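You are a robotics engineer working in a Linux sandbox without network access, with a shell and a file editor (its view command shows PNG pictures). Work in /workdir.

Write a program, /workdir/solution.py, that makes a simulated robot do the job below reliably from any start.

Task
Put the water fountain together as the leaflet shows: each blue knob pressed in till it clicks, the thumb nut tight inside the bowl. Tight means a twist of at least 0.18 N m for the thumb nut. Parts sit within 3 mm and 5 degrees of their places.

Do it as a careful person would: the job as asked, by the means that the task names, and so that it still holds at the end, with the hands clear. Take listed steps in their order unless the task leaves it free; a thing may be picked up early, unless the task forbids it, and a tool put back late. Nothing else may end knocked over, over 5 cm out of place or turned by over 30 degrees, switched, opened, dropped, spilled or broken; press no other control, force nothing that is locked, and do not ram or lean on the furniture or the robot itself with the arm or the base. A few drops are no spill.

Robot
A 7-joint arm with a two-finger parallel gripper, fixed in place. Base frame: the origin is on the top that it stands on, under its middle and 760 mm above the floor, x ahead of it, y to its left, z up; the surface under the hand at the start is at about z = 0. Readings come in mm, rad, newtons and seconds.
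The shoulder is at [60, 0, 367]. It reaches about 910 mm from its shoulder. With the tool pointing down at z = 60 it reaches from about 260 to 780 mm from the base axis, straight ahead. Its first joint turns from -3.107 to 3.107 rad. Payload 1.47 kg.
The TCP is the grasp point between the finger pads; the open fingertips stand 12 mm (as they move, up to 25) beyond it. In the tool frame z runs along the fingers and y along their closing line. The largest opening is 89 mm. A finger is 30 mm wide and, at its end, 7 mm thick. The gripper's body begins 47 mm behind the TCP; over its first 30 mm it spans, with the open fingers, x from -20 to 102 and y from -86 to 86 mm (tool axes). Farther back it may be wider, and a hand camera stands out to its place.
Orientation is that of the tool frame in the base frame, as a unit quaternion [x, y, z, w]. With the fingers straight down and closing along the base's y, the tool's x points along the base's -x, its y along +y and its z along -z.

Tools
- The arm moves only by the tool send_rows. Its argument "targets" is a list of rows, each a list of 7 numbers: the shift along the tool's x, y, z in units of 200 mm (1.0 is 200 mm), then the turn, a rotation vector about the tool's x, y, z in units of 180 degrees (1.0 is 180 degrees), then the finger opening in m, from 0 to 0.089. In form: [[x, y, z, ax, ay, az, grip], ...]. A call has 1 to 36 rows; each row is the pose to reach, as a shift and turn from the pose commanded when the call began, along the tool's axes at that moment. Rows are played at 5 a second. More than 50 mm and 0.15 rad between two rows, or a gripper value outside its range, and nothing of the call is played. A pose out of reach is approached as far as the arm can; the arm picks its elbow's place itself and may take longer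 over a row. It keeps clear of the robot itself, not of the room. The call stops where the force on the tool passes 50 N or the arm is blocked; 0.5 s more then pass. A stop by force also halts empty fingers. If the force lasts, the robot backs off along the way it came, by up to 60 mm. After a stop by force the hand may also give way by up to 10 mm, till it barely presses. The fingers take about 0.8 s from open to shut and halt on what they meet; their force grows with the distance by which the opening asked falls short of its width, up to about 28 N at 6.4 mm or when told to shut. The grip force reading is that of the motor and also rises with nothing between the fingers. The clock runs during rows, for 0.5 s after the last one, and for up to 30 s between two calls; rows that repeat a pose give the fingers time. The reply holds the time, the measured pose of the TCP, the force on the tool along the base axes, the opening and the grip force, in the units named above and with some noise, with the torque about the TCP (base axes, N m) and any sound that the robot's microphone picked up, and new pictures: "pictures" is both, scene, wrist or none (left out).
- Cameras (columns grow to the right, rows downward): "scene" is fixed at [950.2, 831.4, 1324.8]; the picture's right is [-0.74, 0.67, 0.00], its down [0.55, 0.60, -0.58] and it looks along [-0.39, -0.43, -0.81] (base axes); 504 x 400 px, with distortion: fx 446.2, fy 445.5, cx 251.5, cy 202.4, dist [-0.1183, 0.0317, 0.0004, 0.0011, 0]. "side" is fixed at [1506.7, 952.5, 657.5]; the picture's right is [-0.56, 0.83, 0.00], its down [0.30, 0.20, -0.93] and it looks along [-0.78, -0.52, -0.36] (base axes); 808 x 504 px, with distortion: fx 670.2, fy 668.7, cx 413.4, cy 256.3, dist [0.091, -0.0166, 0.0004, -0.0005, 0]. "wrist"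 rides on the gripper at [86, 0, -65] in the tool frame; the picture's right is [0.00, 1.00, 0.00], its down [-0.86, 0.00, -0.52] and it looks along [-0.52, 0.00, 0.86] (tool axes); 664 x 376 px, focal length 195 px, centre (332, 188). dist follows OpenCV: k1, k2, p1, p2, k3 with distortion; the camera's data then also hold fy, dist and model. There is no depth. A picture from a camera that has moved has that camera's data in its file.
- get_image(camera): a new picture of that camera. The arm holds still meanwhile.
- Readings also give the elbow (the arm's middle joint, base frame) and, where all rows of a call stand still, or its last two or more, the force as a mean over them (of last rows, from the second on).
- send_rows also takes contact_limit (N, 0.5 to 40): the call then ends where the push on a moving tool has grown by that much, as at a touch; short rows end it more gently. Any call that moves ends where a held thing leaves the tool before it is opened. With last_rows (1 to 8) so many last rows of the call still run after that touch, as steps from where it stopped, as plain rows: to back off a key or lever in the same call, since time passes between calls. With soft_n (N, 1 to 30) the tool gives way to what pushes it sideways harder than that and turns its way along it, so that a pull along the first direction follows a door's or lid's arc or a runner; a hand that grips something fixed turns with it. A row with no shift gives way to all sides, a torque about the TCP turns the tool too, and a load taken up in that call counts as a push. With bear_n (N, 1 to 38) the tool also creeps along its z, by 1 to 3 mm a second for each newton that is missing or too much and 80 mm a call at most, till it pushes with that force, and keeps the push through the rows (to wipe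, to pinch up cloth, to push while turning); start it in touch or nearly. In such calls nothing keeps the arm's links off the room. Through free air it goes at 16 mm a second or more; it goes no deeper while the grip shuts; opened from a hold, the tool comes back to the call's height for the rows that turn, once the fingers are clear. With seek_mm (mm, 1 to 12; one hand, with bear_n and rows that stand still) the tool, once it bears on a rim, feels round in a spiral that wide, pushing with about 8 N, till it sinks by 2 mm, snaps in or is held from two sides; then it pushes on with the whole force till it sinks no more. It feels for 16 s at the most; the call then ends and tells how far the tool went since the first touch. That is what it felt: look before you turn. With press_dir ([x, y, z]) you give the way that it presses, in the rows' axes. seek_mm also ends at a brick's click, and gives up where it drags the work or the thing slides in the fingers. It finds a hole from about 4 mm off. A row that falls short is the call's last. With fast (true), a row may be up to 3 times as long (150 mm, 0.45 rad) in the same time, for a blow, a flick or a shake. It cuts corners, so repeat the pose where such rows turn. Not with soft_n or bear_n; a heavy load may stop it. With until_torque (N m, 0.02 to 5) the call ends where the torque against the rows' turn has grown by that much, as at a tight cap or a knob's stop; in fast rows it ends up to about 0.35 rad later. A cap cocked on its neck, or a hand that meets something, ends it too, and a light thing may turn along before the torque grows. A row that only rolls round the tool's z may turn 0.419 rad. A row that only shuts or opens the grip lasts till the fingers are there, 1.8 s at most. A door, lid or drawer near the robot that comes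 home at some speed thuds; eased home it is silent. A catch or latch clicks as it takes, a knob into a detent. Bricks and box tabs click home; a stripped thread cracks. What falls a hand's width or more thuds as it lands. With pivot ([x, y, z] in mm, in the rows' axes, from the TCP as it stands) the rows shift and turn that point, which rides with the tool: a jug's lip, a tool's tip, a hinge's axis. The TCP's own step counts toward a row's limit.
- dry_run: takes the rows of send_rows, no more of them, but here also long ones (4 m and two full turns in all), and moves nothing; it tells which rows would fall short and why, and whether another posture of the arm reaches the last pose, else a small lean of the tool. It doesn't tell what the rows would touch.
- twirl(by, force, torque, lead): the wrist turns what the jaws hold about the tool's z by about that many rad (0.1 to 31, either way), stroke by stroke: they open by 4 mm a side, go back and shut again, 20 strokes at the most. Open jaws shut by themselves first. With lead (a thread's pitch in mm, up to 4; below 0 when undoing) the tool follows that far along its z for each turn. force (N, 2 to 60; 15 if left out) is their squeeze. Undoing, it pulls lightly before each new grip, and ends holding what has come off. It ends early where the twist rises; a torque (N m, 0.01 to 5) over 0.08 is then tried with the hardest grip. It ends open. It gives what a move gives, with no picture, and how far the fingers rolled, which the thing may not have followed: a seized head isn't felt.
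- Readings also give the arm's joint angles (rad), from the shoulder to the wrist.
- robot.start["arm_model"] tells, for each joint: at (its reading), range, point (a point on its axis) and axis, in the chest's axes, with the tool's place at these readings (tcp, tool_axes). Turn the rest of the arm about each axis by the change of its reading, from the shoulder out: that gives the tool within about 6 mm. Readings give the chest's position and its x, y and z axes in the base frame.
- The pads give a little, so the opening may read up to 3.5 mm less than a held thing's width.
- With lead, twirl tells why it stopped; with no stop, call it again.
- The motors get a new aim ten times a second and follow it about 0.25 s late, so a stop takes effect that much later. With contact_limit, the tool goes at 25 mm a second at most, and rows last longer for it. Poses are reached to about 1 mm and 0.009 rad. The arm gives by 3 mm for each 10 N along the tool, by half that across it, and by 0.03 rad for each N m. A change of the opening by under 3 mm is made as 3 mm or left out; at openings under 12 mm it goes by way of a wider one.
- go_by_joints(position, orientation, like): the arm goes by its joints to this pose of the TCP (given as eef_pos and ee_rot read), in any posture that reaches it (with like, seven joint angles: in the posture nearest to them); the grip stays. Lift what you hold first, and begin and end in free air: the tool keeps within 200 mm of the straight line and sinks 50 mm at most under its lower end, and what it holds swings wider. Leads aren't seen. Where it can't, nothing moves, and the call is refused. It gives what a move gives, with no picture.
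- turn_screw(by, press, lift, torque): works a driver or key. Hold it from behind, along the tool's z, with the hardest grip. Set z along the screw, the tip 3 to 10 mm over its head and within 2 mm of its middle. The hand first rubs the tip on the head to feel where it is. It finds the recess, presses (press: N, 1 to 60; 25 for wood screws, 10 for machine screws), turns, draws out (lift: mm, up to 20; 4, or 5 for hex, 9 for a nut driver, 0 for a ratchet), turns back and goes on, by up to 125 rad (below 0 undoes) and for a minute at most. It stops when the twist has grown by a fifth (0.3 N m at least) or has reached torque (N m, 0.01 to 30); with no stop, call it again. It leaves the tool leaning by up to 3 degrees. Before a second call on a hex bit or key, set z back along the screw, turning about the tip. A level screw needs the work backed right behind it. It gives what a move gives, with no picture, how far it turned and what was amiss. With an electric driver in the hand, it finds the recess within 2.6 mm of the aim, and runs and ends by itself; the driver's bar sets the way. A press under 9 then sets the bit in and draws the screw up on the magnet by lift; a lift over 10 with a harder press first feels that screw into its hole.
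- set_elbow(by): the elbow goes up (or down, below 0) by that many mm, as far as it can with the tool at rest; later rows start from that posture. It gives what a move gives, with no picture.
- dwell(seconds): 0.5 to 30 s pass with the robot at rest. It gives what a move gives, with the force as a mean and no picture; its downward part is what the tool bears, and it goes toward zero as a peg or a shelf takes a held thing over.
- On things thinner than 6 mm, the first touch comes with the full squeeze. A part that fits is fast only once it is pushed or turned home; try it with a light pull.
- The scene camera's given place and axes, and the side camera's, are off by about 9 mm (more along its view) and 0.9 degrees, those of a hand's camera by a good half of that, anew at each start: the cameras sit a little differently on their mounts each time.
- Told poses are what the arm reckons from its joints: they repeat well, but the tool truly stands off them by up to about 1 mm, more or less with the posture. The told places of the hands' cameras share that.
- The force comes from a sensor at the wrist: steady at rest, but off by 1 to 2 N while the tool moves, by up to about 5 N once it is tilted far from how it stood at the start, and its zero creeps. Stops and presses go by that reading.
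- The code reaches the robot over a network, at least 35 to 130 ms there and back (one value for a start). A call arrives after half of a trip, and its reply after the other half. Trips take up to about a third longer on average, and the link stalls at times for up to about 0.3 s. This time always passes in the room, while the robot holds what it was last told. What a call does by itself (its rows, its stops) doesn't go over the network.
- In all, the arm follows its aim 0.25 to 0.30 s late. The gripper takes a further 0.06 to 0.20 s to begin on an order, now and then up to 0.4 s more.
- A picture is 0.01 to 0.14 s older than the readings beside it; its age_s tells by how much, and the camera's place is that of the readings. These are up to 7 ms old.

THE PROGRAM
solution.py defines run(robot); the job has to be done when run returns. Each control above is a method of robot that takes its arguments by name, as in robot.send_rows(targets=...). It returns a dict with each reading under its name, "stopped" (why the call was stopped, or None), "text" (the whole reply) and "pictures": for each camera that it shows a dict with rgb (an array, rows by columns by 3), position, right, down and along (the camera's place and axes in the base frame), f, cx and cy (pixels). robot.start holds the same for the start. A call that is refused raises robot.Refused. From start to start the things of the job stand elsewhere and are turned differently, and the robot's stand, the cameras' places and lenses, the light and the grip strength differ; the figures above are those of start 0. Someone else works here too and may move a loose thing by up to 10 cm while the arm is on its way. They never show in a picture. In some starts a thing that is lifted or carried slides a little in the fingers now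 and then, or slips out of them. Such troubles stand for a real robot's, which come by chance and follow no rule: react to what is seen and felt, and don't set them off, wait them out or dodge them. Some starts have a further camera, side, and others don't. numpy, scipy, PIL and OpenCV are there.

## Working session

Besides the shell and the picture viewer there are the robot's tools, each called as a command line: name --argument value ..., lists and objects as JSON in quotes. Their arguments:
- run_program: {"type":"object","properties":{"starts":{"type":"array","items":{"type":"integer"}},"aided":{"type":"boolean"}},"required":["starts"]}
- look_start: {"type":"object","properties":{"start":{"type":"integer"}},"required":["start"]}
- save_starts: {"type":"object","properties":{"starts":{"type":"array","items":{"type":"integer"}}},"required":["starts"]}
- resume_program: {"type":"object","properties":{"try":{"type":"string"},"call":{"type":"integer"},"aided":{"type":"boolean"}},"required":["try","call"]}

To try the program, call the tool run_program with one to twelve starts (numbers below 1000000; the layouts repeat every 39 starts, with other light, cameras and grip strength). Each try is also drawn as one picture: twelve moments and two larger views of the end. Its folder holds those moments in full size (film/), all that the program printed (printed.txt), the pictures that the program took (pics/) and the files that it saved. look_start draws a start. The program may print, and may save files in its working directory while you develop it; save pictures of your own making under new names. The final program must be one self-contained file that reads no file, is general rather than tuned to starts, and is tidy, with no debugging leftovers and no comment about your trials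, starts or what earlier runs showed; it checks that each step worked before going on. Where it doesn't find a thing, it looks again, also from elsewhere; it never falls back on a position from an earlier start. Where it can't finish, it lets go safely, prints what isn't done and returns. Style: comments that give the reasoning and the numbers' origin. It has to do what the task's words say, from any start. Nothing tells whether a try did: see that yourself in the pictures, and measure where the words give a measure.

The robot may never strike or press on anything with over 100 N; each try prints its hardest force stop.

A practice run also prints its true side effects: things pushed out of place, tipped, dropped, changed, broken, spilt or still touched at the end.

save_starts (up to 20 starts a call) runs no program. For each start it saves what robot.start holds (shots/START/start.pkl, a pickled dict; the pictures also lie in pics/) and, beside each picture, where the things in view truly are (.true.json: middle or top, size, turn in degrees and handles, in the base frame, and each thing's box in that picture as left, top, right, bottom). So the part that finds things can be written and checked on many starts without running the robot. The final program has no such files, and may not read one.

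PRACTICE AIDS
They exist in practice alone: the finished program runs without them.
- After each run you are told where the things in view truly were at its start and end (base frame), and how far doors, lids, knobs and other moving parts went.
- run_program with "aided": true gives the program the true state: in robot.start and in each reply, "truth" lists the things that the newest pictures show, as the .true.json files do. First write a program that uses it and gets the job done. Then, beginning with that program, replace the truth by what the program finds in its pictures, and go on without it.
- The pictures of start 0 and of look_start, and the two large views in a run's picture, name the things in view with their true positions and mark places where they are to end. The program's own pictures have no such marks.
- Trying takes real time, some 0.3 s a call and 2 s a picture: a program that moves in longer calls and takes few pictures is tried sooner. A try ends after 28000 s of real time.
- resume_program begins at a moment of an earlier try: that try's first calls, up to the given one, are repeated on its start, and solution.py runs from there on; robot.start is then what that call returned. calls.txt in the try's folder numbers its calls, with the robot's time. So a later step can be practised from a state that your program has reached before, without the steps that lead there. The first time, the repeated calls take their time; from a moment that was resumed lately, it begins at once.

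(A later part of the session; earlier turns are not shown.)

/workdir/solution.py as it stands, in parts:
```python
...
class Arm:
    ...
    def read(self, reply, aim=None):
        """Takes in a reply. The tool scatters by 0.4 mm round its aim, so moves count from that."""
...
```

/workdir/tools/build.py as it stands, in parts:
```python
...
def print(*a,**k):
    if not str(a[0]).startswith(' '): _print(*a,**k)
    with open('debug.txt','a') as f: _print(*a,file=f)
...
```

View /workdir/runs/058_start1037/film.png

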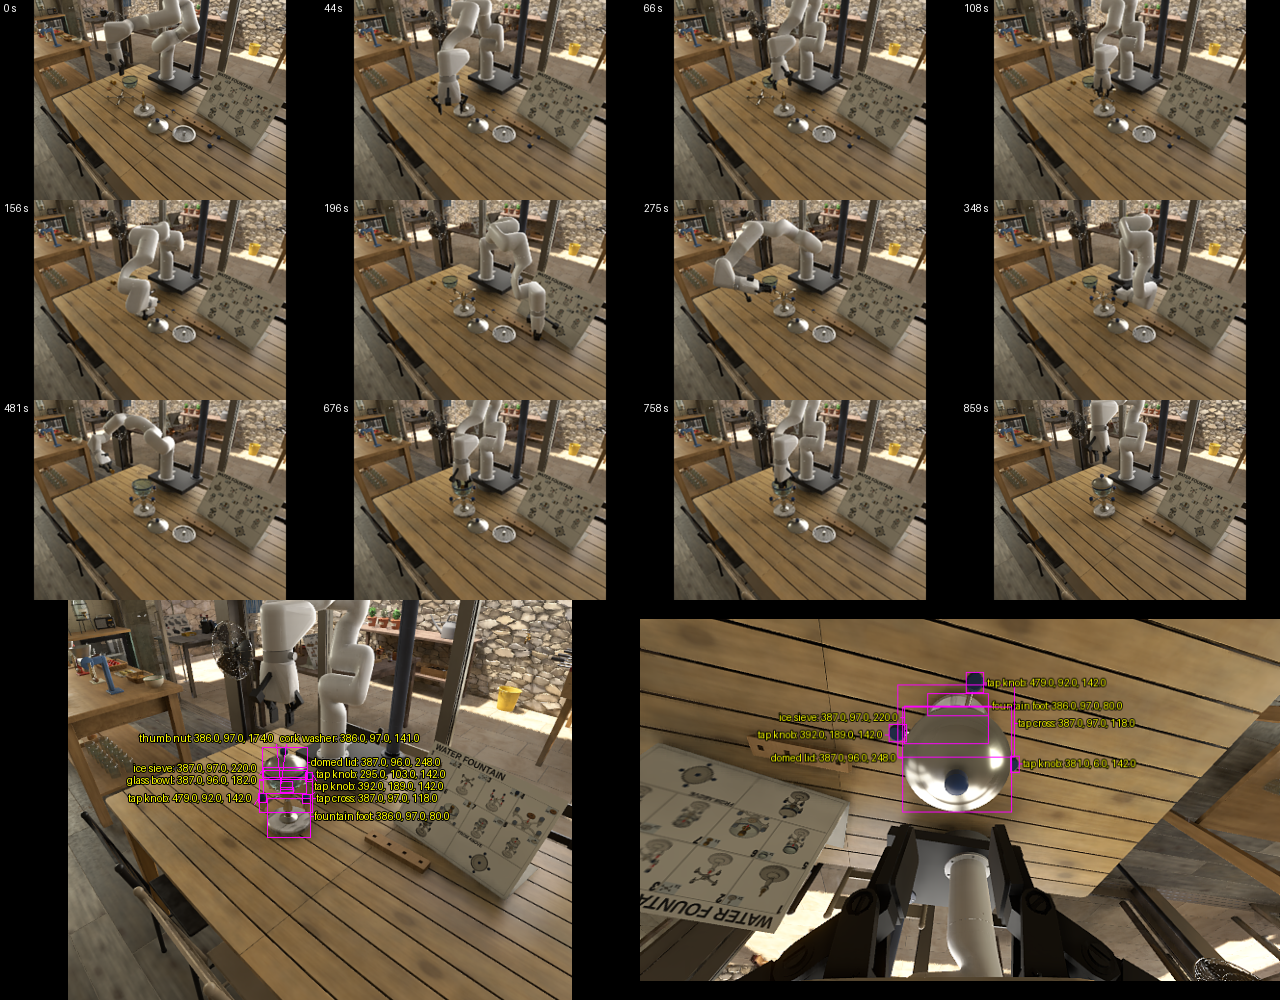

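run_program --starts '[1038,1042,1044,1050,1053,1054]'

```text
start 1038: the program ran to its end; ended at 1143 s after 571 calls; force stops 0; side effects: none; picture: runs/059_start1038/film.png
truly, at the start (base frame, mm): fountain foot middle [338.0, 58.0, 80.0], turned 91.0 degrees; tap cross middle [381.0, -157.0, 19.0], turned 134.0 degrees; cork washer middle [328.0, -299.0, 4.0], turned 103.0 degrees; glass bowl middle [195.0, -212.0, 38.0], turned 90.0 degrees; ice sieve middle [335.0, 375.0, 16.0], turned 90.0 degrees; domed lid middle [374.0, 221.0, 33.0], turned 90.0 degrees; tap knob middle [303.0, 476.0, 12.0], turned -49.0 degrees; tap knob middle [234.0, 162.0, 12.0], turned 0.0 degrees; tap knob middle [254.0, 394.0, 12.0], turned -77.0 degrees; tap knob middle [254.0, 484.0, 12.0], turned -120.0 degrees; thumb nut middle [302.0, -436.0, 16.0], turned -12.0 degrees
truly, at the end (base frame, mm): fountain foot middle [339.0, 57.0, 80.0], turned 92.0 degrees; tap cross middle [339.0, 58.0, 118.0], turned -178.0 degrees; cork washer middle [338.0, 57.0, 141.0], turned -136.0 degrees; glass bowl middle [339.0, 57.0, 182.0], turned -148.0 degrees; ice sieve middle [339.0, 57.0, 220.0], turned 49.0 degrees; domed lid middle [339.0, 57.0, 248.0], turned 88.0 degrees; tap knob middle [431.0, 60.0, 142.0], turned 3.0 degrees; tap knob middle [336.0, 150.0, 142.0], turned 18.0 degrees; tap knob middle [247.0, 55.0, 142.0], turned 6.0 degrees; tap knob middle [341.0, -34.0, 142.0], turned -15.0 degrees; thumb nut middle [339.0, 57.0, 174.0], turned -9.0 degrees
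With the knob: a part slipped out of the fingers.
With the sieve: a part slipped out of the fingers.
The fountain is put together.

start 1042: the program ran to its end; ended at 937 s after 466 calls; force stops 0; side effects: none; picture: runs/059_start1042/film.png
truly, at the start (base frame, mm): fountain foot middle [400.0, 90.0, 80.0], turned 90.0 degrees; tap cross middle [512.0, -106.0, 19.0], turned 160.0 degrees; cork washer middle [366.0, -316.0, 4.0], turned 84.0 degrees; glass bowl middle [266.0, -118.0, 38.0], turned 83.0 degrees; ice sieve middle [373.0, 414.0, 16.0], turned 91.0 degrees; domed lid middle [430.0, 262.0, 33.0], turned 90.0 degrees; tap knob middle [315.0, 552.0, 12.0], turned 10.0 degrees; tap knob middle [322.0, 285.0, 12.0], turned -44.0 degrees; tap knob middle [268.0, 572.0, 12.0], turned 120.0 degrees; tap knob middle [258.0, 351.0, 25.0], turned 164.0 degrees; thumb nut middle [405.0, -406.0, 16.0], turned 37.0 degrees; knob holder middle [257.0, 379.0, 10.0], turned -177.0 degrees
truly, at the end (base frame, mm): fountain foot middle [400.0, 89.0, 80.0], turned 90.0 degrees; tap cross middle [400.0, 89.0, 118.0], turned -180.0 degrees; cork washer middle [401.0, 89.0, 141.0], turned 174.0 degrees; glass bowl middle [400.0, 91.0, 182.0], turned -141.0 degrees; ice sieve middle [400.0, 90.0, 220.0], turned 47.0 degrees; domed lid middle [400.0, 90.0, 248.0], turned 73.0 degrees; tap knob middle [401.0, -3.0, 142.0], turned -66.0 degrees; tap knob middle [308.0, 89.0, 142.0], turned 91.0 degrees; tap knob middle [400.0, 181.0, 142.0], turned 30.0 degrees; tap knob middle [492.0, 90.0, 142.0], turned 120.0 degrees; thumb nut middle [400.0, 89.0, 174.0], turned 60.0 degrees
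The fountain is put together.

start 1044: the program ran to its end; ended at 1333 s after 652 calls; force stops 0; side effects: none; picture: runs/059_start1044/film.png
truly, at the start (base frame, mm): fountain foot middle [367.0, 104.0, 80.0], turned 86.0 degrees; tap cross middle [508.0, -115.0, 19.0], turned 151.0 degrees; cork washer middle [518.0, -415.0, 4.0], turned -34.0 degrees; glass bowl middle [259.0, -127.0, 38.0], turned 90.0 degrees; ice sieve middle [385.0, 425.0, 16.0], turned 90.0 degrees; domed lid middle [430.0, 262.0, 33.0], turned 90.0 degrees; tap knob middle [325.0, 540.0, 12.0], turned -31.0 degrees; tap knob middle [394.0, 537.0, 12.0], turned -130.0 degrees; tap knob middle [299.0, 403.0, 12.0], turned 93.0 degrees; tap knob middle [306.0, 322.0, 12.0], turned -120.0 degrees; thumb nut middle [317.0, -332.0, 16.0], turned -130.0 degrees; leaflet middle [81.0, 461.0, 133.0], turned 81.0 degrees; knob holder middle [260.0, 440.0, 10.0], turned 180.0 degrees
truly, at the end (base frame, mm): fountain foot middle [367.0, 104.0, 80.0], turned 86.0 degrees; tap cross middle [367.0, 104.0, 118.0], turned 176.0 degrees; cork washer middle [367.0, 104.0, 141.0], turned 40.0 degrees; glass bowl middle [368.0, 103.0, 182.0], turned 54.0 degrees; ice sieve middle [368.0, 104.0, 220.0], turned 58.0 degrees; domed lid middle [367.0, 103.0, 248.0], turned 104.0 degrees; tap knob middle [361.0, 12.0, 142.0], turned -58.0 degrees; tap knob middle [459.0, 98.0, 142.0], turned -4.0 degrees; tap knob middle [276.0, 111.0, 142.0], turned 86.0 degrees; tap knob middle [374.0, 196.0, 142.0], turned 40.0 degrees; thumb nut middle [367.0, 104.0, 174.0], turned -65.0 degrees
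With the lid: a part slipped out of the fingers.
The fountain is put together.

start 1050: the program ran to its end; ended at 1204 s after 618 calls; force stops 0; side effects: none; picture: runs/059_start1050/film.png
truly, at the start (base frame, mm): fountain foot middle [392.0, 98.0, 80.0], turned 84.0 degrees; tap cross middle [441.0, -114.0, 19.0], turned 146.0 degrees; cork washer middle [358.0, -276.0, 4.0], turned 101.0 degrees; glass bowl middle [245.0, -230.0, 38.0], turned 90.0 degrees; ice sieve middle [385.0, 425.0, 16.0], turned 90.0 degrees; domed lid middle [430.0, 262.0, 33.0], turned 90.0 degrees; tap knob middle [271.0, 143.0, 12.0], turned 178.0 degrees; tap knob middle [297.0, 422.0, 12.0], turned 106.0 degrees; tap knob middle [313.0, 572.0, 12.0], turned -131.0 degrees; tap knob middle [257.0, 579.0, 12.0], turned 1.0 degrees; thumb nut middle [285.0, -396.0, 16.0], turned -59.0 degrees
truly, at the end (base frame, mm): fountain foot middle [392.0, 98.0, 80.0], turned 84.0 degrees; tap cross middle [392.0, 98.0, 118.0], turned 174.0 degrees; cork washer middle [392.0, 97.0, 141.0], turned -160.0 degrees; glass bowl middle [391.0, 98.0, 182.0], turned -126.0 degrees; ice sieve middle [392.0, 98.0, 220.0], turned 44.0 degrees; domed lid middle [392.0, 98.0, 248.0], turned 83.0 degrees; tap knob middle [484.0, 88.0, 142.0], turned -6.0 degrees; tap knob middle [301.0, 107.0, 142.0], turned 83.0 degrees; tap knob middle [383.0, 6.0, 142.0], turned 14.0 degrees; tap knob middle [401.0, 189.0, 142.0], turned 24.0 degrees; thumb nut middle [392.0, 98.0, 174.0], turned -160.0 degrees
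With the nut: a part slipped out of the fingers.
The fountain is put together.

start 1053: the program ran to its end; ended at 1229 s after 604 calls; force stops 0; side effects: none; picture: runs/059_start1053/film.png
truly, at the start (base frame, mm): fountain foot middle [387.0, 197.0, 80.0], turned 84.0 degrees; tap cross middle [453.0, -10.0, 19.0], turned 145.0 degrees; cork washer middle [429.0, -339.0, 4.0], turned 143.0 degrees; glass bowl middle [245.0, -130.0, 38.0], turned 90.0 degrees; ice sieve middle [381.0, 531.0, 16.0], turned 94.0 degrees; domed lid middle [430.0, 362.0, 33.0], turned 90.0 degrees; tap knob middle [258.0, 335.0, 12.0], turned 32.0 degrees; tap knob middle [329.0, 379.0, 12.0], turned 123.0 degrees; tap knob middle [270.0, 382.0, 12.0], turned 82.0 degrees; tap knob middle [269.0, 426.0, 12.0], turned -180.0 degrees; thumb nut middle [337.0, -244.0, 16.0], turned -141.0 degrees
truly, at the end (base frame, mm): fountain foot middle [386.0, 197.0, 80.0], turned 85.0 degrees; tap cross middle [386.0, 197.0, 118.0], turned 175.0 degrees; cork washer middle [385.0, 197.0, 141.0], turned -144.0 degrees; glass bowl middle [385.0, 197.0, 182.0], turned 69.0 degrees; ice sieve middle [386.0, 197.0, 220.0], turned 58.0 degrees; domed lid middle [385.0, 197.0, 248.0], turned 101.0 degrees; tap knob middle [294.0, 205.0, 142.0], turned 70.0 degrees; tap knob middle [477.0, 189.0, 142.0], turned -4.0 degrees; tap knob middle [378.0, 105.0, 142.0], turned 15.0 degrees; tap knob middle [393.0, 288.0, 142.0], turned 100.0 degrees; thumb nut middle [386.0, 197.0, 174.0], turned -143.0 degrees
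With the nut: a part slipped out of the fingers.
With the nut: a part slipped out of the fingers.
The fountain is put together.

start 1054: the program ran to its end; ended at 1193 s after 612 calls; force stops 0; side effects: none; picture: runs/059_start1054/film.png
truly, at the start (base frame, mm): fountain foot middle [292.0, 8.0, 80.0], turned 90.0 degrees; tap cross middle [343.0, -207.0, 19.0], turned 141.0 degrees; cork washer middle [188.0, -515.0, 4.0], turned 113.0 degrees; glass bowl middle [145.0, -330.0, 38.0], turned 90.0 degrees; ice sieve middle [271.0, 325.0, 16.0], turned 92.0 degrees; domed lid middle [330.0, 162.0, 33.0], turned 90.0 degrees; tap knob middle [155.0, 504.0, 12.0], turned 172.0 degrees; tap knob middle [232.0, 199.0, 12.0], turned 147.0 degrees; tap knob middle [231.0, 437.0, 12.0], turned 71.0 degrees; tap knob middle [164.0, 166.0, 12.0], turned 110.0 degrees; thumb nut middle [320.0, -491.0, 16.0], turned -111.0 degrees
truly, at the end (base frame, mm): fountain foot middle [292.0, 8.0, 80.0], turned 90.0 degrees; tap cross middle [292.0, 8.0, 118.0], turned 180.0 degrees; cork washer middle [291.0, 7.0, 141.0], turned -112.0 degrees; glass bowl middle [291.0, 8.0, 182.0], turned -31.0 degrees; ice sieve middle [292.0, 9.0, 220.0], turned 32.0 degrees; domed lid middle [292.0, 9.0, 248.0], turned 70.0 degrees; tap knob middle [384.0, 8.0, 142.0], turned -1.0 degrees; tap knob middle [292.0, 100.0, 142.0], turned 30.0 degrees; tap knob middle [291.0, -84.0, 142.0], turned -59.0 degrees; tap knob middle [200.0, 9.0, 142.0], turned 93.0 degrees; thumb nut middle [292.0, 8.0, 174.0], turned 33.0 degrees
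With the bowl: the bowl does not sit right.
The fountain is put together.
```

```bash
cd /workdir && md5sum solution.py dev/final_v5.py && wc -l solution.py && python -c "import ast;ast.parse(open('solution.py').read());print('parses')" && grep -nE "open\(|pickle|np\.load|imread|imwrite|truth|\.save\(" solution.py; grep -niE "start [0-9]|trial|earlier run|debug" solution.py; grep -nE "^(import|from) " solution.py
```

```text
69d740cfb399782ea621a269ad30bfe2  solution.py
69d740cfb399782ea621a269ad30bfe2  dev/final_v5.py
1731 solution.py
parses
7:import collections
8:import copy
9:import itertools
10:import re
12:import cv2
13:import numpy as np
14:from scipy.spatial.transform import Rotation
```

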